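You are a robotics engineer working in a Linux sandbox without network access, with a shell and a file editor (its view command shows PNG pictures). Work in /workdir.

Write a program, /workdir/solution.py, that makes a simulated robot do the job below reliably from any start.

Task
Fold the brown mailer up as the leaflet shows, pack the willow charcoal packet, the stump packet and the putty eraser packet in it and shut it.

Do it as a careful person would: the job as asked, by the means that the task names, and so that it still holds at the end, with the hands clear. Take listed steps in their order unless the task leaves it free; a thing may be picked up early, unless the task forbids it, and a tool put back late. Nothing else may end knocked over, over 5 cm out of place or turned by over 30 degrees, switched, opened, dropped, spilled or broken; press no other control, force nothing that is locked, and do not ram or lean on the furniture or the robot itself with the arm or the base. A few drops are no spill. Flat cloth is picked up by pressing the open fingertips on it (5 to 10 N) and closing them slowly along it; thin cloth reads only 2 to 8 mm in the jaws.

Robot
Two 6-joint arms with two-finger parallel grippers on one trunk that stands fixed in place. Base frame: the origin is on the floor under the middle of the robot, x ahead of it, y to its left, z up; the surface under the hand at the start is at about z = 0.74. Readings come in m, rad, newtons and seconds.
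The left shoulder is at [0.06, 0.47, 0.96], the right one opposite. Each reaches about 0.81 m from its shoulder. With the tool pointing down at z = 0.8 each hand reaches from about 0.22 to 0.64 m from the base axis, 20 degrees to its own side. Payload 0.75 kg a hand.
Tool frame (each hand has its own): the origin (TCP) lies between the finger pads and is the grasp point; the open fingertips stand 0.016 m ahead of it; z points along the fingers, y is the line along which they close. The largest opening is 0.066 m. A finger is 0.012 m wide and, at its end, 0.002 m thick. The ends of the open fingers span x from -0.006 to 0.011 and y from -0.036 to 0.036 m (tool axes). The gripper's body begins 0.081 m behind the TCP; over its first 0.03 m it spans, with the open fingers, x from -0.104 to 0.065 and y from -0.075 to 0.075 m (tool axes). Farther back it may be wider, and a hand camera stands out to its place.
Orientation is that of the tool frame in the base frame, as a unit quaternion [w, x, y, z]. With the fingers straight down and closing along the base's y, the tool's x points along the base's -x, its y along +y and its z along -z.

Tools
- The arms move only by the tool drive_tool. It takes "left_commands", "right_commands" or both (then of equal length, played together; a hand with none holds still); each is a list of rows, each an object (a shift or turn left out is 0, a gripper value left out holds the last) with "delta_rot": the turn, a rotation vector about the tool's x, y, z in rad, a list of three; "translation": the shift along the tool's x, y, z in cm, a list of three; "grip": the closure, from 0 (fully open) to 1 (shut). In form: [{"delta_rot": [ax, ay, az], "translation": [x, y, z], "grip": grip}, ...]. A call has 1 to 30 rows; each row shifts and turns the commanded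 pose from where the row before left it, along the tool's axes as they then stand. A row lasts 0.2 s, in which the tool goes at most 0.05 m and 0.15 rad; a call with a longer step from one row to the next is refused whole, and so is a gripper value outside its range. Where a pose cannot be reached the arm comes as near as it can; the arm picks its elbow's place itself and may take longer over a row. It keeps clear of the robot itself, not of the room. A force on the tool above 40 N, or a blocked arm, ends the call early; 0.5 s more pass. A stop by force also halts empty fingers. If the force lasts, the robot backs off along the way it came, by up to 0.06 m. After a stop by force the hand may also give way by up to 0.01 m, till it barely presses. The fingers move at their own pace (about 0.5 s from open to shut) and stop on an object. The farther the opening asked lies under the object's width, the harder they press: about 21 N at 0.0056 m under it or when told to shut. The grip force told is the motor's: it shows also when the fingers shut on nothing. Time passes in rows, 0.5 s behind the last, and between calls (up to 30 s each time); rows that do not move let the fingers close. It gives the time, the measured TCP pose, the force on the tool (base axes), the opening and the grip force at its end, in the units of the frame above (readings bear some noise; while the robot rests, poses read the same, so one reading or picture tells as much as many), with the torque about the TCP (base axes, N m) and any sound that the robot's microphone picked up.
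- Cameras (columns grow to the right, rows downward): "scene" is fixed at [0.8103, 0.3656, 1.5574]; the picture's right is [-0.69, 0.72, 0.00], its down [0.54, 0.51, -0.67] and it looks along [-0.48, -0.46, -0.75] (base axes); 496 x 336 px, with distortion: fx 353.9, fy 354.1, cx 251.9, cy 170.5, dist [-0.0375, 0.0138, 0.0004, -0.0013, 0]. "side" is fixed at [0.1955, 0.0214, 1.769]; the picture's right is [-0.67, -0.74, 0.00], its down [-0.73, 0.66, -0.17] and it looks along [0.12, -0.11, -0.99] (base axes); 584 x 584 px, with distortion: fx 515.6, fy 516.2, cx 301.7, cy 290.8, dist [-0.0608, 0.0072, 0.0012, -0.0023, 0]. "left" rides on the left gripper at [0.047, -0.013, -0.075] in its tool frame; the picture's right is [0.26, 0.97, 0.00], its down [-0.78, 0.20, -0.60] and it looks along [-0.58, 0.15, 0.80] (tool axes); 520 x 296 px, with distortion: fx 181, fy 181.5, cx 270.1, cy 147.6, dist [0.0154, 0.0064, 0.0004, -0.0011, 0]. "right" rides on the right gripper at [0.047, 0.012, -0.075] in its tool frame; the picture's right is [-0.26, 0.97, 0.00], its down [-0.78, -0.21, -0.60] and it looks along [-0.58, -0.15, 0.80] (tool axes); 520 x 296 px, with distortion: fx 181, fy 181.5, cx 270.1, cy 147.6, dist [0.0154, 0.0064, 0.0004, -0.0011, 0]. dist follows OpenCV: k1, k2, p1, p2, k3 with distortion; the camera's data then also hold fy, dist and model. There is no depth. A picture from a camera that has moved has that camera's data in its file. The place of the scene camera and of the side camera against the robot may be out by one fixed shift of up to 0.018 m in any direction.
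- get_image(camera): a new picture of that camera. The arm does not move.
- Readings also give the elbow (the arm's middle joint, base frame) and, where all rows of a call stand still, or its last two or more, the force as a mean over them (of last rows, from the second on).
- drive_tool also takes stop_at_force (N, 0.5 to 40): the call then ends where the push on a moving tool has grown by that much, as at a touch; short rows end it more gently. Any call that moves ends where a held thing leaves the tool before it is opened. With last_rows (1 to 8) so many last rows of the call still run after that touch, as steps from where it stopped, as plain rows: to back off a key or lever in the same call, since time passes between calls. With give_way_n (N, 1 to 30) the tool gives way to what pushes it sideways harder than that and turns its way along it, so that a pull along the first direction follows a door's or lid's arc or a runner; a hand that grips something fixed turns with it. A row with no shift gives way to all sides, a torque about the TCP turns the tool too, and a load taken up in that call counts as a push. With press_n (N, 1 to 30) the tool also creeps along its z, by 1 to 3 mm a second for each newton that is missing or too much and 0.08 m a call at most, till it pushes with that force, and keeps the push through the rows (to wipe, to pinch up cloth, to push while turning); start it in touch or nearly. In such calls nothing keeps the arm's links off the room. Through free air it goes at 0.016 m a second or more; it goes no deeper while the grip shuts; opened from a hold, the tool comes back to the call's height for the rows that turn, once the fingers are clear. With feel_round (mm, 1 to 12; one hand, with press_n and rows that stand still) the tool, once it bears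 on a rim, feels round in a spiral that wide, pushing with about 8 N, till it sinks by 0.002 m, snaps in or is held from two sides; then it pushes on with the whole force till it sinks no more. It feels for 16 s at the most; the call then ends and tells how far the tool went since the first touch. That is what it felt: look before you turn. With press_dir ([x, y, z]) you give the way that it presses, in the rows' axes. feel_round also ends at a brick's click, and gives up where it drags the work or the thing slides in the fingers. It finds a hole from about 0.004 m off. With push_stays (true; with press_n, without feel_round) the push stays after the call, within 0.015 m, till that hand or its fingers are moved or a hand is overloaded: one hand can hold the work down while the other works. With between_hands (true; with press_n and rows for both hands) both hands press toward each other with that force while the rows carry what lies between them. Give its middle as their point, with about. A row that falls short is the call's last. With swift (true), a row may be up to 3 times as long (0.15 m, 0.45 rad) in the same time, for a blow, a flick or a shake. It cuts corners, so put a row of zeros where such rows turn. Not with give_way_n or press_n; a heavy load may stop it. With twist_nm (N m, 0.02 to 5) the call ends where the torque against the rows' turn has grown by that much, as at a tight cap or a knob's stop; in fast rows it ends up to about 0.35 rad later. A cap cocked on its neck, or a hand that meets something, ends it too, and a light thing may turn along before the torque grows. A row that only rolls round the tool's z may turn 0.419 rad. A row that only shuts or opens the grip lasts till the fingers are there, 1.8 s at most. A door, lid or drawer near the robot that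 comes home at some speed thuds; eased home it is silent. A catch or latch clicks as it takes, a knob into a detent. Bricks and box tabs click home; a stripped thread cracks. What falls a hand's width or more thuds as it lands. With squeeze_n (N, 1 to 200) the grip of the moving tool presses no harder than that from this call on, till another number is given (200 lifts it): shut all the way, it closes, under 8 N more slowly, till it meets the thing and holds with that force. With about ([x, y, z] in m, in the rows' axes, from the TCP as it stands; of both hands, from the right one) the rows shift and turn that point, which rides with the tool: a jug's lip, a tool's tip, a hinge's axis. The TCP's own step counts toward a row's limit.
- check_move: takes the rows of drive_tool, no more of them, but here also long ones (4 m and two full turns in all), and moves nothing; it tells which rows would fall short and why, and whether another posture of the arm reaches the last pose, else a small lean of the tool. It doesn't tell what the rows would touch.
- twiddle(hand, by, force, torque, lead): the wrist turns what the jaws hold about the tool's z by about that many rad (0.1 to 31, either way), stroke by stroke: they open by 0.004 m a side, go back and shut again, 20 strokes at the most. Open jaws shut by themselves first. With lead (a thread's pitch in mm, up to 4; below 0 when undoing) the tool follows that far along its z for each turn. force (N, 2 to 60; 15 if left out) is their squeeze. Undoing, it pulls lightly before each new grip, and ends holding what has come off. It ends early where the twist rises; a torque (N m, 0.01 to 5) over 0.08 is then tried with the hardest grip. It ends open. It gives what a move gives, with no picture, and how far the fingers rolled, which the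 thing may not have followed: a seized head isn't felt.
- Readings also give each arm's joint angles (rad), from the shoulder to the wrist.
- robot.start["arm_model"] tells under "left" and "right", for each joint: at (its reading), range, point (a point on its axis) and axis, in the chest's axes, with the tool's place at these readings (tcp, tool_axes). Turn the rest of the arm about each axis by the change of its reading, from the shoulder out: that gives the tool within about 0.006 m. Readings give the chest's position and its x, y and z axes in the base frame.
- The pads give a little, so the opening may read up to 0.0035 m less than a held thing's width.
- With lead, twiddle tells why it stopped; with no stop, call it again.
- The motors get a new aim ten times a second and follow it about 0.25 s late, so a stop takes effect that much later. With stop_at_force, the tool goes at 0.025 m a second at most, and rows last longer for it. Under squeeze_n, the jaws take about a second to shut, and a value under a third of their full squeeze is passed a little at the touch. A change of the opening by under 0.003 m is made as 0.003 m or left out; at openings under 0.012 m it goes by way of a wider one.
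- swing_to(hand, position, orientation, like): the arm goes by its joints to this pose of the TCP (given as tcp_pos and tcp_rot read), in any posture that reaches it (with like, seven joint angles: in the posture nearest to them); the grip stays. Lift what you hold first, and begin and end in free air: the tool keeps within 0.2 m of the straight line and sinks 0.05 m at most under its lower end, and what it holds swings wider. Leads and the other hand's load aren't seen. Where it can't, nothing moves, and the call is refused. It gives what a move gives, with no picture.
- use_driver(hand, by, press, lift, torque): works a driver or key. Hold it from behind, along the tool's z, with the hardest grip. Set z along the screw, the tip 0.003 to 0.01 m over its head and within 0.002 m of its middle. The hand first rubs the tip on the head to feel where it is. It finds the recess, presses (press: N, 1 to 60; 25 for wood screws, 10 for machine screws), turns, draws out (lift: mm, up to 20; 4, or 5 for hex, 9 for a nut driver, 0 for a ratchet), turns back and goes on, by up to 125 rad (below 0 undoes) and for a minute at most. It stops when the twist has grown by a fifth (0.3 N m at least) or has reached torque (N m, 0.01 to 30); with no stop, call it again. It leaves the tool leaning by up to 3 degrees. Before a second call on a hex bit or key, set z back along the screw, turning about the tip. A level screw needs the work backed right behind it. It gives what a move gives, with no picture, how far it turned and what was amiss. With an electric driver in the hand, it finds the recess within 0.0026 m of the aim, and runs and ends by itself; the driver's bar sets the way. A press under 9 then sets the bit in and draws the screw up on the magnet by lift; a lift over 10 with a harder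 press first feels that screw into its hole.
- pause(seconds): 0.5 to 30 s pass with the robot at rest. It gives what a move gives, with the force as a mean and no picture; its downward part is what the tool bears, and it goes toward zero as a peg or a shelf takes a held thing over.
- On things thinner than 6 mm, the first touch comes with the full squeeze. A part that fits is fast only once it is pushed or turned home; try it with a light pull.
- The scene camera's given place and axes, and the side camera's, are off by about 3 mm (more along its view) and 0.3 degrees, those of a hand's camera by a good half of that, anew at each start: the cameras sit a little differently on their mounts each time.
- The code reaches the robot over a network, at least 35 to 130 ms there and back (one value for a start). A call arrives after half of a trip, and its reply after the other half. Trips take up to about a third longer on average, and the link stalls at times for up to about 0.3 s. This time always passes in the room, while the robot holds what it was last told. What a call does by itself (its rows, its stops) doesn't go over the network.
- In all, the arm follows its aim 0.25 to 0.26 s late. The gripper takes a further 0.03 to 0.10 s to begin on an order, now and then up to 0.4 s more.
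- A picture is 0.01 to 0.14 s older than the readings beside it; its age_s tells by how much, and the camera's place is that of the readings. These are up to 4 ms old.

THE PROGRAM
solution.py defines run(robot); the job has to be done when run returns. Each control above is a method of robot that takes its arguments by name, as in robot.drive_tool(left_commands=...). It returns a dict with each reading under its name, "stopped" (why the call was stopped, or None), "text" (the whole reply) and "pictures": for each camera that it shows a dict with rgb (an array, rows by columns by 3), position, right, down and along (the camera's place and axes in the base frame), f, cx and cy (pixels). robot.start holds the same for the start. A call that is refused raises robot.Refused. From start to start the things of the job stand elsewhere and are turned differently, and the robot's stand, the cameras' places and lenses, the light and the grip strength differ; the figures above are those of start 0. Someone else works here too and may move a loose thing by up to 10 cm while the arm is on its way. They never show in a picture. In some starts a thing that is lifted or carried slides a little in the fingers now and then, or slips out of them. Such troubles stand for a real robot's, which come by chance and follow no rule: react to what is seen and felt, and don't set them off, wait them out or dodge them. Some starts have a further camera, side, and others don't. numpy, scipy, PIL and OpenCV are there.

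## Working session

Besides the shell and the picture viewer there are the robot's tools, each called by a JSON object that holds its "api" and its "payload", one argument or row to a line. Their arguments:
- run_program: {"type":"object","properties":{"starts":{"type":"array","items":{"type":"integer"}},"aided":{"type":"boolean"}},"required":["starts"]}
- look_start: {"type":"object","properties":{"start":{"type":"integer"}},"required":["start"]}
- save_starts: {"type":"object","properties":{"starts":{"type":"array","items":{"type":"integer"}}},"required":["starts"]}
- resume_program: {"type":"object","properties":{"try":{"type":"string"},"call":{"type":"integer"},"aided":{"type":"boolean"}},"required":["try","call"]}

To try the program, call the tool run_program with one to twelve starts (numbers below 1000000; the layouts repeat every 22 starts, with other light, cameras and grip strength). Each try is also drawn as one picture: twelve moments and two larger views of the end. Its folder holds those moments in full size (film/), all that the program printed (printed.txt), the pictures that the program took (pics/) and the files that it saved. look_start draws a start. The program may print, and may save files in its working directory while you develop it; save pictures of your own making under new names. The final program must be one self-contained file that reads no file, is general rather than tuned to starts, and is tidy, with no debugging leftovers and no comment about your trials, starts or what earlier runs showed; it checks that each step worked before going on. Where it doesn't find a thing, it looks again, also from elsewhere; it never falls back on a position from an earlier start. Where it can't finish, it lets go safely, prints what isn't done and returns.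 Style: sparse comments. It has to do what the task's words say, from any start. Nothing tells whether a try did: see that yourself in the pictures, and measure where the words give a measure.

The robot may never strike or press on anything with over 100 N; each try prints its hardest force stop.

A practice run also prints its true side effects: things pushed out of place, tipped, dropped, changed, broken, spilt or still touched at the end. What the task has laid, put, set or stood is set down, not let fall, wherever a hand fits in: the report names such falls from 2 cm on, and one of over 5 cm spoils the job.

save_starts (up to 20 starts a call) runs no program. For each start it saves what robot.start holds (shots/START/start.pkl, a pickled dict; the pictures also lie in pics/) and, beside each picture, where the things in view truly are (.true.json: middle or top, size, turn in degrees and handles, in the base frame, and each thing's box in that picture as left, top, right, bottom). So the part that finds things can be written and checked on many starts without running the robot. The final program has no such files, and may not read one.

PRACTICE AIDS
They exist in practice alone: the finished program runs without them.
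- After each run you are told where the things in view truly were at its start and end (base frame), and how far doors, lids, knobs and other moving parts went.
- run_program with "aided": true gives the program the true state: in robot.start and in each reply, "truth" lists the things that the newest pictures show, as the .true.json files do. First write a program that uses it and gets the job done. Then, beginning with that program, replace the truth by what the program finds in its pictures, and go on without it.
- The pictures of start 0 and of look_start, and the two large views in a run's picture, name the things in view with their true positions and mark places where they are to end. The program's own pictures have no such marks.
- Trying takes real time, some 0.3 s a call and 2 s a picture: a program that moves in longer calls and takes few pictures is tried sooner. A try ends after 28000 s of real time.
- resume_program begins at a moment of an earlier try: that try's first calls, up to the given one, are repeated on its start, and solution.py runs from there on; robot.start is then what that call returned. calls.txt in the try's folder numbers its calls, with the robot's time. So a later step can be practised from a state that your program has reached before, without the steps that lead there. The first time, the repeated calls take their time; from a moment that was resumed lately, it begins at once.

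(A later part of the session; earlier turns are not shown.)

```bash
cd /workdir && cat src/job.py
```

```text
from see import *
from plan import *

# Azimuth from the way out from the shoulder, tilt, roll and distance of the pictures for calibration.
SURVEY = ((0, 0, 0, 360), (-35, 25, 70, 290), (0, 40, 150, 280), (50, 30, 0, 270), (35, 25, -70, 290), (0, 15, -140, 260), (-50, 35, 0, 270))
# Where the mailer is best worked on, if there is room.
FLAT, SIDES, PACKING = (372, 225, -7), {"left": (385, 148, 0), "right": (375, 115, 0)}, (370, 90, -5)
# Places to look at when something is searched for.
SEARCH = ((430, -240), (420, -60), (420, -420), (300, -200), (540, -200), (400, 120), (400, 300))
BOARD = (140, 260, 18)
PACKETS = {"willow charcoal": ("black", (115, 40, 16)), "stump": ("yellow", (105, 36, 16)), "putty eraser": ("blue", (50, 40, 16))}


class Seeing(Steps):
    """Gets the hands about, and keeps the model of the scene true to the pictures."""

    def __init__(self, robot):
        self.left, self.right = Arm(robot, "left"), Arm(robot, "right")
        self.left.other, self.right.other = self.right, self.left
        self.room, self.box, self.seen, self.packed = Room(), Mailer(375, 150, 0), None, {}

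    def report(self, *_): pass

    def clearance(self, arm):
        """A function that tells how near the arm comes to anything at each of some joint positions."""
        others, girth = arm.other.cloud(arm.other.q_aim, arm.other.opening)
        things, forearm = cKDTree(np.vstack([self.box.surface(10), others[girth == 0]])), cKDTree(others[girth > 0])

        def gaps(joints, opening):
            points, girth = arm.cloud(joints, opening)
            near = [tree.query(points, distance_upper_bound=120)[0] for tree in (things, forearm)]
            return (np.min([near[0], near[1] - 40, self.room.gap(points), points[..., 2] - TABLE], 0) - girth).min(-1)

        return gaps

    def travel(self, arm, pose, opening=None):
        """Through free air to pose, by the shortest of a few ways that keeps clear of everything."""
        gaps, (p0, R0), (p1, R1), routes = self.clearance(arm), arm.aim(), pose, []
        upright = [(np.array([330, 300 * arm.side, 1000]), lean(-40 * arm.side, 15))]
        for via in ([], upright):
            for up, out, back in ((0, 0, 0), (50, 0, 0), (0, 0, 50), (30, 60, 0), (110, 0, 0), (90, 120, 0)):
                shift = [0, out * arm.side, up]
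                ends = [[(p + shift - R[:, 2] * back, R)] for p, R in ((p0, R0), (p1, R1))]
                ends = [end if up + back and arm.solve(*end[0])[1] > 0 else [] for end in ends]
                joints = arm.arc(ends[0] + via + ends[1] + [pose])
                cost = (np.maximum(28 - gaps(joints, max(arm.opening, opening or 0)), 0) ** 2).sum()
                routes.append((cost + 4 * len(joints), joints))
                if cost < 4:
                    break
            if cost < 4:
                break
        arm.drive(min(routes, key=lambda route: route[0])[1], opening)

    def park(self, arm):
        self.travel(arm, (np.array([260.0, 560.0 * arm.side, 980.0]), lean(20 * arm.side, 10)), OPEN)

    def snap(self, arm):
        self.seen = View(arm, arm.call("get_image", camera=arm.name)["pictures"][arm.name])
        return self.seen

    def view(self, arm, target, azimuth=None, tilt=0, roll=0, distance=300):
        """A picture of target from about that direction and distance."""
        gaps, changes = self.clearance(arm), grid(np.arange(-60, 61, 15), [-10, 0, 10, 20, 30], [0, 40, 80])
        azimuth = self.outward(arm, target) if azimuth is None else azimuth
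        for turned, tilted, farther in changes[np.argsort(length(changes * [1, 1.5, 0.5]), kind="stable")]:
            R = lean(azimuth + turned, tilt + tilted, roll)
            p = target - R @ ([43, -12 * arm.side, -91] + (distance + farther) * np.array([-0.27, 0.08 * arm.side, 0.96]))
            q, slack = arm.solve(p, R)
            if slack > 3 and gaps(q, OPEN) > 30:
                self.travel(arm, (p, R), OPEN)
                break
        return self.snap(arm)

    def outward(self, arm, target):
        return np.degrees(np.arctan2(*(target - arm.shoulder)[1::-1]))

    def calibrate(self):
        """Finds the flat blank, and by pictures of it from all round where the hands truly are."""
        outlines = []
        for arm, attitudes in ((self.left, SURVEY[:-1]), (self.right, SURVEY), (self.left, SURVEY[-1:])):
            self.park(arm.other)
            for azimuth, tilt, roll, distance in attitudes:
                target = self.box.at(40, 0)
                view = self.view(arm, target, self.outward(arm, target) + azimuth * arm.side, tilt, roll * arm.side, distance)
                box = find_box([view], self.box, *((56, 12) if outlines else (182, 54)))
                box, outline = fit([view], box, {}, place=(0.01, 0.01, 0.01), nudge=(30, 6), reaches=(16, 12, 8, 5, 3, 2.5))
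                self.report("survey", box.agreement)
                if box.agreement > 0.5:
                    outlines += outline
                    self.box, error = calibrate((self.left, self.right), outlines, self.box if len(outlines) > 1 else box)
        if len(outlines) < 11 or box.agreement <= 0.5 or error > 0.8:
            raise Trouble("the pictures of the flat mailer do not agree")
        self.room.measure(self.box)

    def look(self, arm, *loose):
        """Finds the mailer anew, from more sides if need be; the loose creases may be at any angle."""
        views, best = [], None
        for azimuth, tilt, distance, reach in ((-60, 25, 300, 28), (-105, 15, 340, 126), (-15, 10, 380, 210)):
            centre = self.box.at(15, 20 * arm.side, 35)
            target = (centre + np.mean([self.box.middle(name) for name in loose] or [centre], axis=0)) / 2
            views.append(self.view(arm, target, self.box.yaw + azimuth * arm.side, tilt, 0, distance))
            box = locate(views[-2:], self.box, loose, self.fixed, reach)
            self.report("located", box.agreement, *box.doubt.values()) if len(views) > 1 else 0
            if box.agreement > 0.4 and (best is None or box.agreement > best.agreement - 0.1):
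                best, self.box = box, self.box.moved(box.place)
                if box.agreement > 0.55 and all(box.doubt[name] < 2.5 for name in loose):
                    break
        if best is None:
            raise Trouble("the mailer does not look as it should")
        self.box, self.watcher = best, arm

    def spot_board(self, view):
        wood = view.likeness("wood") * (view.heights(self.box) < 0)
        place, quality = find_block(view, wood, BOARD, 0, ((self.room.near, self.room.far), (-600, 200)))
        self.report("board", place, quality)
        if quality > 0.5:
            self.room.board = place
        return place, quality

    def find_board(self):
        for x, y in SEARCH:
            place, quality = self.spot_board(self.view(self.right, np.array([x, y, TABLE]), distance=400))
            if 0.2 < quality < 0.8:
                quality = self.spot_board(self.view(self.right, np.r_[place[:2], TABLE], distance=380))[1]
            if quality > 0.5:
                return
        raise Trouble("the board with the packets is not to be seen")

    def levels(self, place):
        """The heights at which a packet may lie at that place."""
        p = np.r_[place[:2], TABLE]
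        if (abs(self.box.local(p)[:2]) < (50, 82)).all():
            return [CARD + 16 * layer for layer in range(len(self.packed) + 1)]
        beyond = (abs((p[:2] - self.room.board[:2]) @ rz(np.radians(self.room.board[2]))[:2, :2]) - np.divide(BOARD[:2], 2)).max()
        return [BOARD[2]] * int(beyond < 12) + [0] * int(beyond > -12)

    def spot(self, view, name, near=None):
        """The packet's place and level in this view, or None."""
        (colour, size), heights = PACKETS[name], view.heights(self.box)
        spans = ((self.room.near, self.room.far + 30), (-620, 420)) if near is None else near[:2, None] + [-50, 50]
        likeness, found = view.likeness(colour), []
        for level in {*self.levels(self.box.place), 0, BOARD[2]} if near is None else self.levels(near):
            place, quality = find_block(view, likeness * (heights < level + size[2]), size, level, spans)
            if level in self.levels(place) and quality > 0.45:
                found.append((quality, place, level))
        self.report("spot", name, *[x for one in found for x in one])
        return max(found, key=lambda one: one[0])[1:] if found else None

    def find_packet(self, name):
        for x, y in (self.room.board[:2], self.box.place[:2], *SEARCH):
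            view = self.view(self.right, np.array([x, y, TABLE + 20]), distance=340)
            self.spot_board(view)
            found = self.spot(view, name)
            if found:
                return found
        raise Trouble(f"the {name} packet is not to be seen")


class Job(Seeing):
    doing, setbacks, source = "starting", 0, None

    def room_for(self, *script):
        return Rehearsal(self, script).margins(self.box.place[None])[0]

    def shift(self, home, *script, avoid=None):
        """Slides the held box to where there is room for the steps of script; tells whether it moved."""
        place, margin = Rehearsal(self, script).best_place(self.box.place, home, avoid)
        self.report("station", place, margin)
        moving = length(place - self.box.place) > 0
        if moving:
            self.carry(self.left if self.left.holds else self.right, place=place)
        return moving

    def station(self, home, *script, avoid=None):
        holder = self.left if self.left.holds else self.right
        if self.shift(home, *script, avoid=avoid) or self.watcher is not holder.other:
            self.lift(holder, -2)
            self.look(holder.other)

    def grip(self, arm, panel, home):
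        """Has arm hold the panel; where it has no room for that, the other hand first slides the box."""
        if arm.holds:
            return
        if self.room_for((Steps.hold, arm, panel)) < min(5, self.room_for((Steps.hold, arm.other, "front"))):
            self.hold(arm.other, "front")
            self.shift(home, (Steps.hold, arm, panel))
            self.let_go(arm.other)
            self.look(arm.other)
        self.hold(arm, panel)

    def free_hands(self):
        """Lets go and backs out, from wherever a step broke off."""
        self.expect({name: min(angle, 103) for name, angle in self.box.angles.items()})
        for arm in sorted((self.left, self.right), key=lambda arm: arm.holds is not None):
            arm.pressing, arm.holds = False, None
            arm.sync()
            with suppress(Trouble):
                if len(arm.load) and arm.width > 20:
                    self.rise(arm, 115)
                    self.travel(arm, (self.source[0] + UP * 90, self.source[1]))
                    self.set_down(*self.source)
            arm.load = arm.load[:0]
            for height in (0, 170):
                with suppress(Trouble):
                    if arm.now()[0][2] < TABLE + 230:
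                        arm.jaws(min(max(arm.opening, arm.width + 12, 30), OPEN))
                        self.rise(arm, height, 35)
                arm.sync()

    def achieve(self, what, action, inspect=None, done=None):
        """Repeats action till inspect has shown it to be done; without these two, till it ends without trouble."""
        self.doing, self.setbacks, informed = what, 0, True
        for _ in range(7):
            try:
                if informed:
                    if done and done():
                        return
                    informed = False
                    action()
                    if not done:
                        return
                if inspect:
                    inspect()
                informed = True
            except Trouble as trouble:
                print(f"{what}: {trouble}")
                self.setbacks += 1
                self.free_hands()
        if not (done and informed and done()):
            raise Trouble("it did not work in several tries")

    def crease(self, panel, least, arm, action, *loose):
        self.achieve(f"folding the {panel} panel", action, lambda: self.look(arm, panel, *loose), lambda: self.box.angles[panel] > least)

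    def room_at_ear(self, wall):
        return self.room_for((Steps.pinch_ear, wall), (Steps.take_ear, wall), (Steps.drop_ear,))

    def start_ear(self, wall):
        ear = f"left {wall} ear"
        for tilt in (2.4, 2.0, 2.8, 2.4):
            if self.box.angles[ear] > (20 if self.setbacks else 12.5):
                break
            self.pinch_ear(wall, tilt)
            self.look(self.left, ear)
        self.take_ear(wall)

    def make_room(self):
        """Brings the flat blank nearer to where the left hand can get at its back ear."""
        if self.room_at_ear("front") > 4:
            self.start_ear("front")
            self.shift(FLAT, (Steps.drop_ear,), (Steps.pinch_ear, "back"), (Steps.take_ear, "back"))
            self.drop_ear()
        else:
            self.drag(np.r_[(FLAT - self.box.place)[:2] / 2, 0])

    def start_wall(self, wall):
        self.start_ear(wall)
        then = [(Steps.pinch_ear, "front"), (Steps.take_ear, "front")] if wall == "back" else []
        self.shift(FLAT, (Steps.raise_wall, wall), (Steps.fold_wall, wall), *then)
        self.raise_wall(wall)

    def first_ear(self):
        L, R, home = self.left, self.right, SIDES["left"]
        self.grip(R, "front", home)
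        self.station(home, (Steps.carry, R, 79), (Steps.sweep_ear, L, "front"), (Steps.carry, R, 89), (Steps.let_go, R), (Steps.hold, R, "back"))
        self.carry(R, 79)
        self.look(L)
        self.sweep_ear(L, "front")
        self.carry(R, 89)
        self.let_go(R)

    def at_side(self, arm, step, *arguments, then=()):
        """Does a step at the arm's side of the box, while the other hand holds it."""
        holder, home = arm.other, SIDES[arm.name]
        self.grip(holder, "back" if holder is self.right else "front", home)
        self.station(home, (step, arm, *arguments), *then)
        step(self, arm, *arguments)

    def start_side(self, arm):
        self.at_side(arm, Steps.raise_side)
        if arm is self.left:
            self.carry(arm.other, 89)
        self.lift(arm.other, -2)

    def latch(self, arm):
        outer, top, inner = (f"{arm.name} {panel}" for panel in ("outer", "top", "inner"))
        clicks, tries = arm.clicks, []

        def action():
            tries.append(arm)
            self.at_side(arm, Steps.roll_side, then=[(Steps.let_go, arm.other)])
            if arm is self.left:
                self.let_go(arm.other)

        def inspect():
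            self.look(arm, *(() if arm.clicks > clicks else (outer, inner)))

        def done():
            angles = self.box.angles
            return arm.clicks > clicks or len(tries) > 1 and angles[outer] > 82 and angles[top] + angles[inner] > 165

        self.achieve(f"rolling in the {arm.name} wall", action, inspect, done)
        self.expect(latched(arm.name))
        self.fixed |= set(latched(arm.name))

    def open_lid(self):
        self.grip(self.left, "front", PACKING)
        self.station(PACKING, (Steps.bend_lid,))
        self.bend_lid()

    def lies_well(self, name, place, level):
        return (abs(self.box.local(cuboid(PACKETS[name][1], place, level))) < (46, 69, 58)).all()

    def choose_grasp(self, p, yaw, level, inside):
        """The hand's attitude for taking a packet at p, and its tilt and roll in the box; moves the box to where both have room."""
        arm, options, plans = self.right, [], []
        for end, tilt, roll, skew in grid((0, 180), (22, 28, 34)[:len(self.packed) + 1], (180, 0), (0, -10, 10)):
            R = lean(yaw + end, tilt, roll, skew)
            slack = min(arm.solve(p, R)[1], arm.solve(p + UP * 80, R)[1], 15)
            options.append((slack - abs(wrap(yaw + end - self.box.yaw - 90)) / 60 - tilt / 6 + roll / 60 - abs(skew) / 2, slack, R, tilt, roll))
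        options.sort(key=lambda option: -option[0])
        if inside:
            return options[0][2:]
        for _, slack, R, tilt, roll in options[:8]:
            way = np.vstack([arm.hand(OPEN) @ R.T + p + UP * height for height in range(0, 101, 20)])
            margin = Rehearsal(self, [(Steps.put, level, tilt, roll)]).best_place(self.box.place, PACKING, way)[1]
            plans.append((min(slack, margin), way, R, tilt, roll))
            if plans[-1][0] > 8:
                break
        _, way, R, tilt, roll = max(plans, key=lambda plan: plan[0])
        self.report("grasp", len(plans), tilt, roll, _)
        self.station(PACKING, (Steps.put, level, tilt, roll), avoid=way)
        return R, tilt, roll

    def transfer(self, name):
        """Takes a packet from wherever it lies, by its long sides, and sets it on the others in the box."""
        arm, size, goal = self.right, PACKETS[name][1], CARD + 16 * len(self.packed)
        self.grip(self.left, "front", PACKING)
        place, level = self.find_packet(name)
        if self.lies_well(name, place, level):
            return
        p, inside = np.r_[place[:2], TABLE + level + 7], self.levels(place)[0] == CARD
        R, tilt, roll = self.choose_grasp(p, place[2], goal, inside)
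        self.travel(arm, (p + UP * 75, R), size[1] + (10 if inside else 22))
        found = self.spot(self.snap(arm), name, place)
        if not found or length(found[0][:2] - place[:2]) > 25 or abs(wrap(found[0][2] - place[2], 180)) > 20:
            raise Trouble(f"the {name} packet is not where it was")
        p, R = np.r_[found[0][:2], TABLE + found[1] + 7], rz(np.radians(wrap(found[0][2] - place[2], 180))) @ R
        self.pick(p, R, size[1])
        arm.load, self.source = (cuboid(size, *found) - p) @ R, (p, R)
        arm.move((p + UP * 20, R), (np.r_[p[:2], TABLE + 100], R), step=15)
        self.put(goal, tilt, roll)

    def pack(self, name):
        def inspect():
            self.look(self.right)
            found = self.spot(self.seen, name, self.box.place)
            if not found:
                found = self.spot(self.view(self.right, self.box.at(0, 0, 20), self.box.yaw + 20), name, self.box.place)
            if found and self.lies_well(name, *found):
                self.packed[name] = found

        self.achieve(f"packing the {name} packet", lambda: self.transfer(name), inspect, lambda: name in self.packed)

    def ready_lid(self):
        L, R = self.left, self.right
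        self.grip(L, "front", PACKING)
        self.station(SIDES["right"], (Steps.let_go, L), (Steps.hold, R, "lid"), (Steps.bend, L, "tuck", 138), (Steps.hold, L, "lid"),
                     (Steps.let_go, R), (Steps.carry, L, 0), (Steps.bend, R, "right wing", 85), (Steps.fold_wing, R, True), (Steps.let_go, L),
                     (Steps.bend, L, "left wing", 85), (Steps.fold_wing, L), (Steps.carry, R, 28), (Steps.fold_tuck,), (Steps.let_go, R),
                     (Steps.shut_lid,))
        self.let_go(L)
        self.look(R, "lid")

    def start_tuck(self):
        if not self.right.holds:
            self.hold(self.right, "lid")
        self.look(self.left, "lid")
        self.bend(self.left, "tuck", 138)

    def wing(self, arm):
        panel = arm.name + " wing"
        self.carry(arm.other, 0)
        self.look(arm)
        if self.box.angles[panel] < 35:
            self.bend(arm, panel, 85)
        self.fold_wing(arm, keep=arm is self.right)

    def right_wing(self):
        """Ends with the right hand holding the lid and its folded wing together."""
        L, R = self.left, self.right
        self.hold(L, "lid" if self.box.angles["left wing"] < 20 else "tuck")
        if R.holds:
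            self.let_go(R)
        L.holds = "lid"
        self.wing(R)
        self.let_go(L)

    def left_wing(self):
        if not self.right.holds:
            self.right_wing()
        self.wing(self.left)

    def close(self):
        L, R = self.left, self.right
        if not R.holds:
            self.right_wing()
        self.carry(R, 28)
        self.look(L, "lid", "tuck")
        self.fold_tuck()
        self.let_go(R)
        self.shut_lid()

    def walls(self):
        L = self.left
        self.achieve("making room", self.make_room, lambda: self.look(L, "left front ear"),
                     lambda: self.room_at_ear("back") > np.clip(self.room_at_ear("front"), 4, 8))
        for wall, upright, dwell in (("back", 62, 0), ("front", 81, 25)):
            self.crease(wall, 11, L, partial(self.start_wall, wall), f"left {wall} ear")
            self.crease(wall, upright, L, partial(self.fold_wall, wall, dwell), f"left {wall} ear")

    def left_side(self):
        L = self.left
        self.crease("left front ear", 80, L, self.first_ear)
        self.crease("left back ear", 62, L, partial(self.at_side, L, Steps.sweep_ear, "back", 0))
        self.crease("left outer", 25, L, partial(self.start_side, L))
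        self.latch(L)

    def right_side(self):
        R = self.right
        self.achieve("finding the board", self.find_board)
        for wall in ("back", "front"):
            self.crease(f"right {wall} ear", 78, R, partial(self.at_side, R, Steps.sweep_ear, wall))
        self.crease("right outer", 25, R, partial(self.start_side, R))
        self.latch(R)

    def packets(self):
        self.achieve("bending the lid back", self.open_lid, lambda: self.look(self.right, "lid"), lambda: self.box.angles["lid"] < -25)
        for name in PACKETS:
            self.pack(name)

    def lid(self):
        L, R = self.left, self.right
        self.achieve("making room for the lid", self.ready_lid, lambda: self.look(R, "lid"))
        self.crease("tuck", 35, L, self.start_tuck, "lid")
        self.achieve("folding the right wing", self.right_wing, lambda: R.holds or self.look(R, "lid", "right wing"),
                     lambda: self.box.angles["right wing"] > 78)
        self.crease("left wing", 76, L, self.left_wing, "lid")
        self.crease("lid", 84, L, self.close, "tuck")

    def begin(self):
        self.achieve("finding the mailer", self.calibrate)
        self.achieve("finding the board", self.find_board)


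def run(robot):
    job = Job(robot)
    try:
        for part in (job.begin, job.walls, job.left_side, job.right_side, job.packets, job.lid):
            part()
        print("The mailer is folded, packed and shut.")
    except Exception as error:
        print(f"Not done: {job.doing}, and all that comes after it ({error}).")
        job.free_hands()
    for arm in (job.left, job.right):
        with suppress(Trouble):
            job.park(arm)
```

```bash
cd /workdir && cat src/plan.py src/see.py
```

```text
from steps import *


def outside(gaps):
    return length(np.maximum(gaps, 0)) + np.minimum(gaps.max(-1), 0)


def placed(points, places):
    """Points about the origin, turned and shifted to each of the places."""
    return points @ rz(-np.radians(places[:, 2])) + (places * [1, 1, 0])[:, None]


def thinned(points, cell=12):
    return points[np.unique(np.round(points / cell), axis=0, return_index=True)[1]]


class Room:
    """What the hands and the card have to keep off: the robot's platform, the leaflet, the board with its packets."""

    def __init__(self):
        self.near, self.far, self.board = 190.0, 648.0, None

    def measure(self, blank):
        x = blank.edges()[:, 0]
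        self.near, self.far = x.min(), max(self.far, x.min() + 450, x.max() + 25)

    def gap(self, points):
        x, z = points[..., 0], points[..., 2]
        gap = np.minimum(outside(np.stack([x - 185, z - 833], -1)), self.far + 0.68 * np.maximum(z - TABLE - 28, 0) - x)
        if self.board is None:
            return gap
        local = abs((points - [*self.board[:2], TABLE]) @ rz(np.radians(self.board[2])))
        return np.min([gap, outside(local - [70, 130, 18]), outside(local - [58, 105, 34])], 0)


class Ghost:
    """Stands in for an arm while steps are rehearsed, and notes its poses."""

    def __init__(self, arm, box):
        self.arm, self.name, self.side, self.width, self.softness = arm, arm.name, arm.side, 50.0, arm.softness
        self.opening, self.holds, self.raised, self.load = arm.opening, arm.holds, arm.raised, arm.load
        self.poses, self.openings, self.legs = [], [], []
        if arm.holds:
            p, R = arm.aim()
            self.move((box.local(p) + UP * TABLE, box.axes.T @ R))

    def play(self, poses, opening=None, **_):
        self.openings += list(np.broadcast_to(self.opening if opening is None else opening, len(poses)))
        self.poses += poses
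        self.opening = self.openings[-1]

    def move(self, *way, opening=None, **_):
        self.play(list(way), opening)

    def jaws(self, opening, **_):
        self.opening = opening

    def aim(self):
        return self.poses[-1]

    def solve(self, *_):
        return None, 0

    def rest(self, *_):
        pass

    now, anchor, settle, wait = aim, rest, rest, rest

    def slack(self, places):
        p, R = map(np.array, zip(*self.poses))
        q, slack = self.arm.solve(placed(p, places), rz(np.radians(places[:, 2]))[:, None] @ R)
        jumps = abs(np.diff(q, axis=1, prepend=q[:, :1])).max(2)
        jumps[:, self.legs] = 0
        return np.where(jumps.max(1) > 2.5, -50, slack.min(1))

    def sweep(self):
        return np.vstack([self.arm.hand(w) @ R.T + p for (p, R), w in zip(self.poses, self.openings)])


class Rehearsal(Steps):
    """Goes through steps with the mailer at the origin and without moving, to tell where there is room for them."""

    def __init__(self, job, script):
        self.left, self.right = Ghost(job.left, job.box), Ghost(job.right, job.box)
        self.left.other, self.right.other = self.right, self.left
        self.room, self.box, self.fixed = job.room, job.box.moved((0, 0, 0)), job.fixed
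        self.edges = thinned(self.box.edges())
        self.card = self.edges[(self.edges[:, 2] < TABLE + 50) | (self.edges[:, 0] > 150)]
        self.rests = np.array([(-51, -88, 0), (-51, 88, 0) if self.box.angles["front"] > 60 else (-96, 133, 0)])
        for step, *arguments in script:
            step(self, *[getattr(self, a.name) if isinstance(a, Arm) else a for a in arguments])

    def travel(self, arm, pose, opening=None):
        arm.legs.append(len(arm.poses))
        arm.move(pose, opening=opening)

    def clasp(self, arm, panel, layers=1):
        arm.holds, arm.raised = panel, 0

    def margins(self, places, card=np.zeros((0, 3))):
        ghosts = [ghost for ghost in (self.left, self.right) if ghost.poses]
        margins = np.min([ghost.slack(places) for ghost in ghosts], 0)
        hands = thinned(np.vstack([ghost.sweep() for ghost in ghosts]))
        points = np.vstack([hands[(hands[:, 2] < 870) | (hands[:, 0] > 180)], card])
        for i in np.nonzero(margins > -5)[0]:
            margins[i] = min(margins[i], self.room.gap(placed(points, places[i:i + 1])).min())
        return margins

    def best_place(self, start, home, avoid=None):
        """A place near home that has room for the steps, keeps the card off the points to avoid and can be reached from start."""
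        places = np.vstack([start, grid(np.arange(320, 461, 14.0), np.arange(40, 311, 18), np.arange(-35, 22, 7))])
        margins = np.minimum(self.margins(places, self.card), placed(self.rests, places)[..., 0].min(1) - self.room.near + 20)
        if avoid is not None:
            gaps = cKDTree(avoid).query(placed(self.edges, places), distance_upper_bound=45)[0]
            margins = np.minimum(margins, gaps.min(1) - 20)
        worth = np.minimum(margins, 15) - length((places - home) * [1, 1, 4]) / 16
        worth[0] += 3
        for i in np.argsort(-worth):
            gaps = self.room.gap(placed(self.card, np.linspace(start, places[i], 9))).min(1)
            if gaps.min() >= min(gaps[0], gaps[-1], 12) - 2:
                return places[i], margins[i]
from model import *


def sample(image, pixels, outside=0.0):
    return map_coordinates(image, [pixels[..., 1], pixels[..., 0]], order=1, cval=outside)


class View:
    """A wrist camera's picture, without distortion and with both hands marked."""

    def __init__(self, arm, picture):
        self.arm, self.q = arm, arm.q.copy()
        self.focal = np.array([picture["f"], picture.get("fy", picture["f"])], float)
        self.centre = np.array([picture["cx"], picture["cy"]], float)
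        K = np.array([[self.focal[0], 0, self.centre[0]], [0, self.focal[1], self.centre[1]], [0, 0, 1]])
        rgb, lens = np.asarray(picture["rgb"], np.float32), np.array(picture.get("dist", np.zeros(5)), float)
        rgb, framed = cv2.undistort(rgb, K, lens), cv2.undistort(np.ones_like(rgb[..., 0]), K, lens)
        self.colour = np.log(gaussian_filter(rgb, (0.7, 0.7, 0)) + 10)
        self.warmth, self.light = self.colour[..., 0] - self.colour[..., 2], self.colour.mean(2)
        p, R = arm.forward(self.q)
        axes = Rotation.from_matrix(np.array([picture["right"], picture["down"], picture["along"]]).T).as_matrix()
        self.mount = (1000 * np.array(picture["position"]) - p) @ R, R.T @ axes
        self.free = self.without_hands(np.uint8(framed > 0.99))
        plain = (self.free > 0) & (self.warmth < np.percentile(self.warmth[self.free > 0], 45))
        arm.greys.append(np.median((self.colour - self.light[..., None])[plain], axis=0))
        self.tint = np.moveaxis(self.colour - np.median(arm.greys, axis=0), 2, 0)
        self.card = np.clip((self.tint[0] - self.tint[2] - 0.19) / 0.07, -1, 1) * self.free
        self.spots = 4 * np.argwhere(self.free[::4, ::4])[:, ::-1]

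    def camera(self, nudge=np.zeros(6)):
        arm = self.arm
        p, R = arm.forward(self.q + arm.offsets)
        R_camera = R @ self.mount[1] @ turn(np.radians(arm.mount[3:] + nudge[3:]))
        return p + arm.shift + R @ (self.mount[0] + arm.mount[:3]) + nudge[:3], R_camera

    def project(self, points, camera=None):
        p, R = camera or self.camera()
        x = (points - p) @ R
        return x[..., :2] / np.maximum(x[..., 2:], 1) * self.focal + self.centre

    def rays(self, pixels, camera):
        return np.c_[(pixels - self.centre) / self.focal, np.ones(len(pixels))] @ camera[1].T

    def without_hands(self, free):
        camera, other = self.camera(), self.arm.other
        for arm, parts in ((self.arm, fingers(self.arm.width)), (other, fingers(other.width) + other.body)):
            p, R = arm.now()
            for part in parts:
                points = part @ R.T + p
                points = points[(points - camera[0]) @ camera[1][:, 2] > 12]
                if len(points) > 2:
                    cv2.fillConvexPoly(free, cv2.convexHull(np.int32(self.project(points, camera))), 0)
        return cv2.erode(free, np.ones((5, 5)), borderValue=0).astype(np.float32)

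    def likeness(self, colour):
        """From -1 where a pixel surely has another colour to 1 where it has this one."""
        red, green, blue = self.tint
        bright = np.percentile(self.light[self.free > 0], 75)
        maps = {"yellow": (2 * green - red - blue - 0.33) / 0.1, "blue": (blue - red - 0.3) / 0.2,
                "black": np.minimum((bright - 0.5 - self.light) / 0.15, (0.25 - abs(red - blue)) / 0.1)}
        image = np.max([*maps.values(), (red - blue - 0.15) / 0.07], 0) if colour == "wood" else maps[colour]
        return cv2.morphologyEx(np.float32(np.clip(image, -1, 1)), cv2.MORPH_CLOSE, np.ones((7, 7))) * self.free

    def heights(self, box):
        """For each pixel, how high over the table it meets the mailer; negative where it doesn't."""
        camera, (rows, columns) = self.camera(), self.free.shape
        rays = self.rays(grid(np.arange(0.5, rows, 2), np.arange(0.5, columns, 2))[:, ::-1], camera)
        panel, depth = box.hit(camera[0], rays)
        heights = np.where(panel < 0, -10, camera[0][2] + depth * rays[:, 2] - TABLE).reshape(rows // 2, -1)
        return cv2.dilate(cv2.resize(heights, (columns, rows), interpolation=cv2.INTER_NEAREST), np.ones((3, 3)))


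def search(views, maps, points, weights, places):
    """The place (x, y, yaw) at which a pattern of points best agrees with the maps, and its score."""
    scores = np.zeros(len(places))
    for i in range(0, len(places), 2000):
        some = places[i:i + 2000]
        world = points @ rz(-np.radians(some[:, 2])) + np.c_[some[:, :2], np.full(len(some), TABLE)][:, None]
        for view, image in zip(views, maps):
            pixels = np.clip(view.project(world) + 0.5, 0, np.array(image.shape[::-1]) - 1).astype(int)
            scores[i:i + 2000] += image[pixels[..., 1], pixels[..., 0]] @ weights
    return places[scores.argmax()], scores.max()


def around(place, reach, step, turn_reach, turn_step):
    shifts = np.arange(-reach, reach + step / 2, step)
    return place + grid(shifts, shifts, np.arange(-turn_reach, turn_reach + turn_step / 2, turn_step))


def find_box(views, box, reach, turn_reach):
    points, maps = box.local(box.surface(18)), [view.card for view in views]
    place = search(views, maps, points, np.ones(len(points)), around(box.place, reach, 14, turn_reach, 6))[0]
    return box.moved(search(views, maps, points, np.ones(len(points)), around(place, 12, 4, 6, 2))[0])


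class Outline:
    """The mailer's edges that a view should show."""

    def __init__(self, view, box, camera):
        self.view = view
        R, t = box.frames()
        faces, R = R[:, :, 2], R[EDGE_PANEL]
        points, outward, face = apply(R, EDGE_POINT) + t[EDGE_PANEL], apply(R, EDGE_NORMAL), R[:, :, 2]
        pixels = view.project(points, camera)
        along = view.project(points + np.cross(face, outward), camera) - pixels
        normals = along[:, ::-1] * [1, -1] / np.maximum(length(along), 1e-6)[:, None]

        def across(way):
            return np.sign(((view.project(points + way, camera) - pixels) * normals).sum(1))[:, None]

        normals = normals * across(outward)
        inside = box.hit(camera[0], view.rays(pixels - 2 * normals, camera))[0]
        beyond, depth = box.hit(camera[0], view.rays(pixels + 3 * normals, camera))
        flush = (abs((faces[beyond] * face).sum(1)) > cos(25)) & (abs(depth - (points - camera[0]) @ camera[1][:, 2]) < 10)
        shown = (inside == EDGE_PANEL) & ((beyond < 0) | ~flush) & (sample(view.free, pixels) > 0.99)
        self.panel, self.local = EDGE_PANEL[shown], (EDGE_POINT + across(face) * UP * CARD / 2)[shown]
        self.normals, self.outer, self.span = normals[shown], beyond[shown] < 0, length(along[shown])
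        self.pixels = view.project(self.points(box), camera)

    def points(self, box):
        R, t = box.frames()
        return apply(R[self.panel], self.local) + t[self.panel]

    def match(self, reach):
        """For each edge point, how far along its normal the picture has an edge, and how clear that is (0 to 1)."""
        steps = np.arange(-reach - 1.5, reach + 1.6, 0.5)
        line = self.pixels[:, None] + steps[:, None] * self.normals[:, None]
        warmth, light, free = (sample(image, line) for image in (self.view.warmth, self.view.light, self.view.free))
        contrast = np.where(self.outer[:, None], (warmth[:, :-4] - warmth[:, 4:]) / 0.16, abs(light[:, :-4] - light[:, 4:]) / 0.25)
        contrast *= free[:, :-4] * free[:, 4:] > 0.99
        steps, i = steps[2:-2], np.arange(len(line))
        peaks = (contrast[:, 1:-1] >= contrast[:, :-2]) & (contrast[:, 1:-1] > contrast[:, 2:])
        k = 1 + (peaks * np.minimum(contrast[:, 1:-1], 1.5) * np.exp(-0.5 * (steps[1:-1] / reach) ** 2)).argmax(1)
        before, at, after = contrast[i, k - 1], contrast[i, k], contrast[i, k + 1]
        fine = np.clip((after - before) / (4 * at - 2 * before - 2 * after + 1e-9), -0.5, 0.5)
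        return steps[k] + fine / 2, peaks[i, k - 1] * np.clip(2 * at - 0.6, 0, 1)


def fit(views, box, spread, place=(8, 8, 4), nudge=(0.4, 0.08), reaches=(12, 8, 5, 3, 2.5)):
    """Fits the mailer to the edges in the views. The numbers tell how far off the angles, the place and each camera may be."""
    names = list(spread)
    sigma = np.r_[place, list(spread.values()), np.tile(np.repeat(nudge, 3), len(views))]
    x, n = np.zeros(len(sigma)), 3 + len(names)

    def state(x):
        angles = {name: box.angles[name] + change for name, change in zip(names, x[3:])}
        return box.moved(box.place + x[:3]).folded(angles), [v.camera(d) for v, d in zip(views, x[n:].reshape(-1, 6))]

    def drawn(x):
        model, cameras = state(x)
        return np.concatenate([(o.view.project(o.points(model), c) * o.normals).sum(1) for o, c in zip(outlines, cameras)])

    for reach in reaches:
        model, cameras = state(x)
        outlines = [Outline(view, model, camera) for view, camera in zip(views, cameras)]
        matches = [outline.match(reach) for outline in outlines]
        offsets, clear = np.concatenate(matches, axis=1)
        trust = clear * np.concatenate([np.where(o.outer, 1, 0.4) * np.minimum(o.span / 0.6, 1) for o in outlines])
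        here = drawn(x)
        J = np.array([(drawn(x + step) - here) / 0.05 for step in 0.05 * np.eye(len(x))]).T
        change = np.zeros(len(x))
        for scale in (reach / 2, reach / 3, reach / 4, reach / 4):
            weights = trust / (1 + ((J @ change - offsets) / scale) ** 2) / max(1, reach / 3) ** 2
            H = J.T @ (J * weights[:, None]) + np.diag(sigma ** -2.0)
            change = np.linalg.solve(H, J.T @ (weights * offsets) - x / sigma ** 2)
        x = x + change
    good = (abs(J @ change - offsets) < 1.2) & (clear > 0)
    outer = np.concatenate([o.outer for o in outlines])
    for outline, (offsets, clear) in zip(outlines, matches):
        outline.seen, outline.clear = outline.pixels + offsets[:, None] * outline.normals, clear
    model = state(x)[0]
    model.agreement = good[outer].sum() / (outer.sum() + 20)
    model.doubt = dict(zip(names, np.sqrt(np.diag(np.linalg.inv(H)))[3:]))
    return model, outlines


def calibrate(arms, outlines, box):
    """Fits joint offsets, shoulder shifts, camera mounts and the place of the flat blank to all its outlines so far."""
    sigma = np.r_[np.radians([1.5, 1, 1, 4, 4, 4]), 10, 10, 4, 1.6, 1.6, 1.6, 0.16, 0.16, 0.16]
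    points = [box.local(outline.points(box)) for outline in outlines]

    def errors(x):
        for arm, values in zip(arms, x[3:].reshape(2, -1) * sigma):
            arm.offsets, arm.shift, arm.mount = np.split(values, [6, 9])
        model = box.moved(x[:3])
        return [((o.view.project(p @ model.axes.T + model.at(0, 0)) - o.seen) * o.normals).sum(1)[o.clear > 0.5]
                for o, p in zip(outlines, points)]

    def cost(x):
        e = np.concatenate(errors(x))
        return np.r_[e / (1 + (e / 0.7) ** 2) ** 0.25, x[3:]]

    x = np.concatenate([box.place] + [np.r_[arm.offsets, arm.shift, arm.mount] / sigma for arm in arms])
    x = least_squares(cost, x, method="lm", max_nfev=12 * len(x)).x
    return box.moved(x[:3]), max(np.median(abs(e)) for e in errors(x))


def evidence(views, box):
    """How well this state of the mailer explains the brown areas and the edges in the views."""
    score = 0
    for view in views:
        camera = view.camera()
        covered = box.hit(camera[0], view.rays(view.spots, camera))[0] >= 0
        outline = Outline(view, box, camera)
        offsets, clear = outline.match(3)
        score += 2 * view.card[view.spots[covered, 1], view.spots[covered, 0]].sum()
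        score += 5 * outline.span @ (clear * np.exp(-(offsets / 2.5) ** 2) - 0.35)
    return score


def locate(views, box, loose, fixed, reach):
    """The mailer within reach of box as the views show it; the loose creases may be at any angle, the fixed ones stay."""
    spread = {name: 3 for name, angle in box.angles.items() if abs(angle) > 3 and name not in fixed} | dict.fromkeys(loose, 6)
    found = []
    for start in (box, find_box(views, box, reach, 6 * np.ceil(reach / 20))):
        model = fit(views, start, spread)[0]
        for name in loose:
            options = [model.folded({name: angle}) for angle in range(*SWING[name.split()[-1]], 6)]
            model = max([model] + options, key=lambda m: evidence(views, m) - 0.3 * abs(m.angles[name] - box.angles[name]))
        angles = {name: model.angles[name] for name in loose}
        found.append(fit(views, box.moved(model.place).folded(angles), spread, reaches=(8, 5, 3, 2.5))[0])
    return max(found, key=partial(evidence, views))


def find_block(view, likeness, size, level, spans):
    """The place within spans of a block with that size, colour and level, and how well the picture agrees (up to 1)."""
    xs, ys = (np.arange(low, high, 4.0) for low, high in spans)
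    above = sample(likeness, view.project(grid(xs, ys, [TABLE + level + size[2] / 2]))).reshape(len(xs), -1)
    steps = 4 * np.arange(-1 - length(size) // 8, 2 + length(size) // 8)
    peaks = []
    for yaw in range(0, 180, 10):
        beyond = (abs(grid(steps, steps, [0]) @ rz(np.radians(yaw))) - np.divide(size, 2))[:, :2].max(1).reshape(len(steps), -1)
        inside, band = beyond < 0, abs(beyond - 8) < 6
        scores = cv2.filter2D(above, -1, inside / inside.sum() - 0.5 * band / band.sum(), borderType=cv2.BORDER_CONSTANT)
        i, j = np.unravel_index(scores.argmax(), scores.shape)
        peaks.append((scores.max(), xs[i], ys[j], yaw))
    start = np.array(max(peaks)[1:])

    def silhouette(place):
        hull = ConvexHull(view.project(cuboid(size, place, level)))
        return (pixels @ hull.equations[:, :2].T + hull.equations[:, 2]).max(1), hull.volume

    pixels = np.argwhere(likeness != 0)[:, ::-1]
    pixels = pixels[silhouette(start)[0] < 14]
    values = likeness[pixels[:, 1], pixels[:, 0]]
    place = minimize(lambda place: -np.clip(0.5 - silhouette(place)[0], 0, 1) @ values, start, method="Nelder-Mead",
                     options={"initial_simplex": start + 4 * np.eye(4, 3), "xatol": 0.2, "fatol": 1, "maxfev": 90}).x
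    beyond, area = silhouette(place)
    band = values[abs(beyond - 4) < 2] > 0
    return place, values[beyond < 0].sum() / area - band.sum() / (1 + len(band))
```

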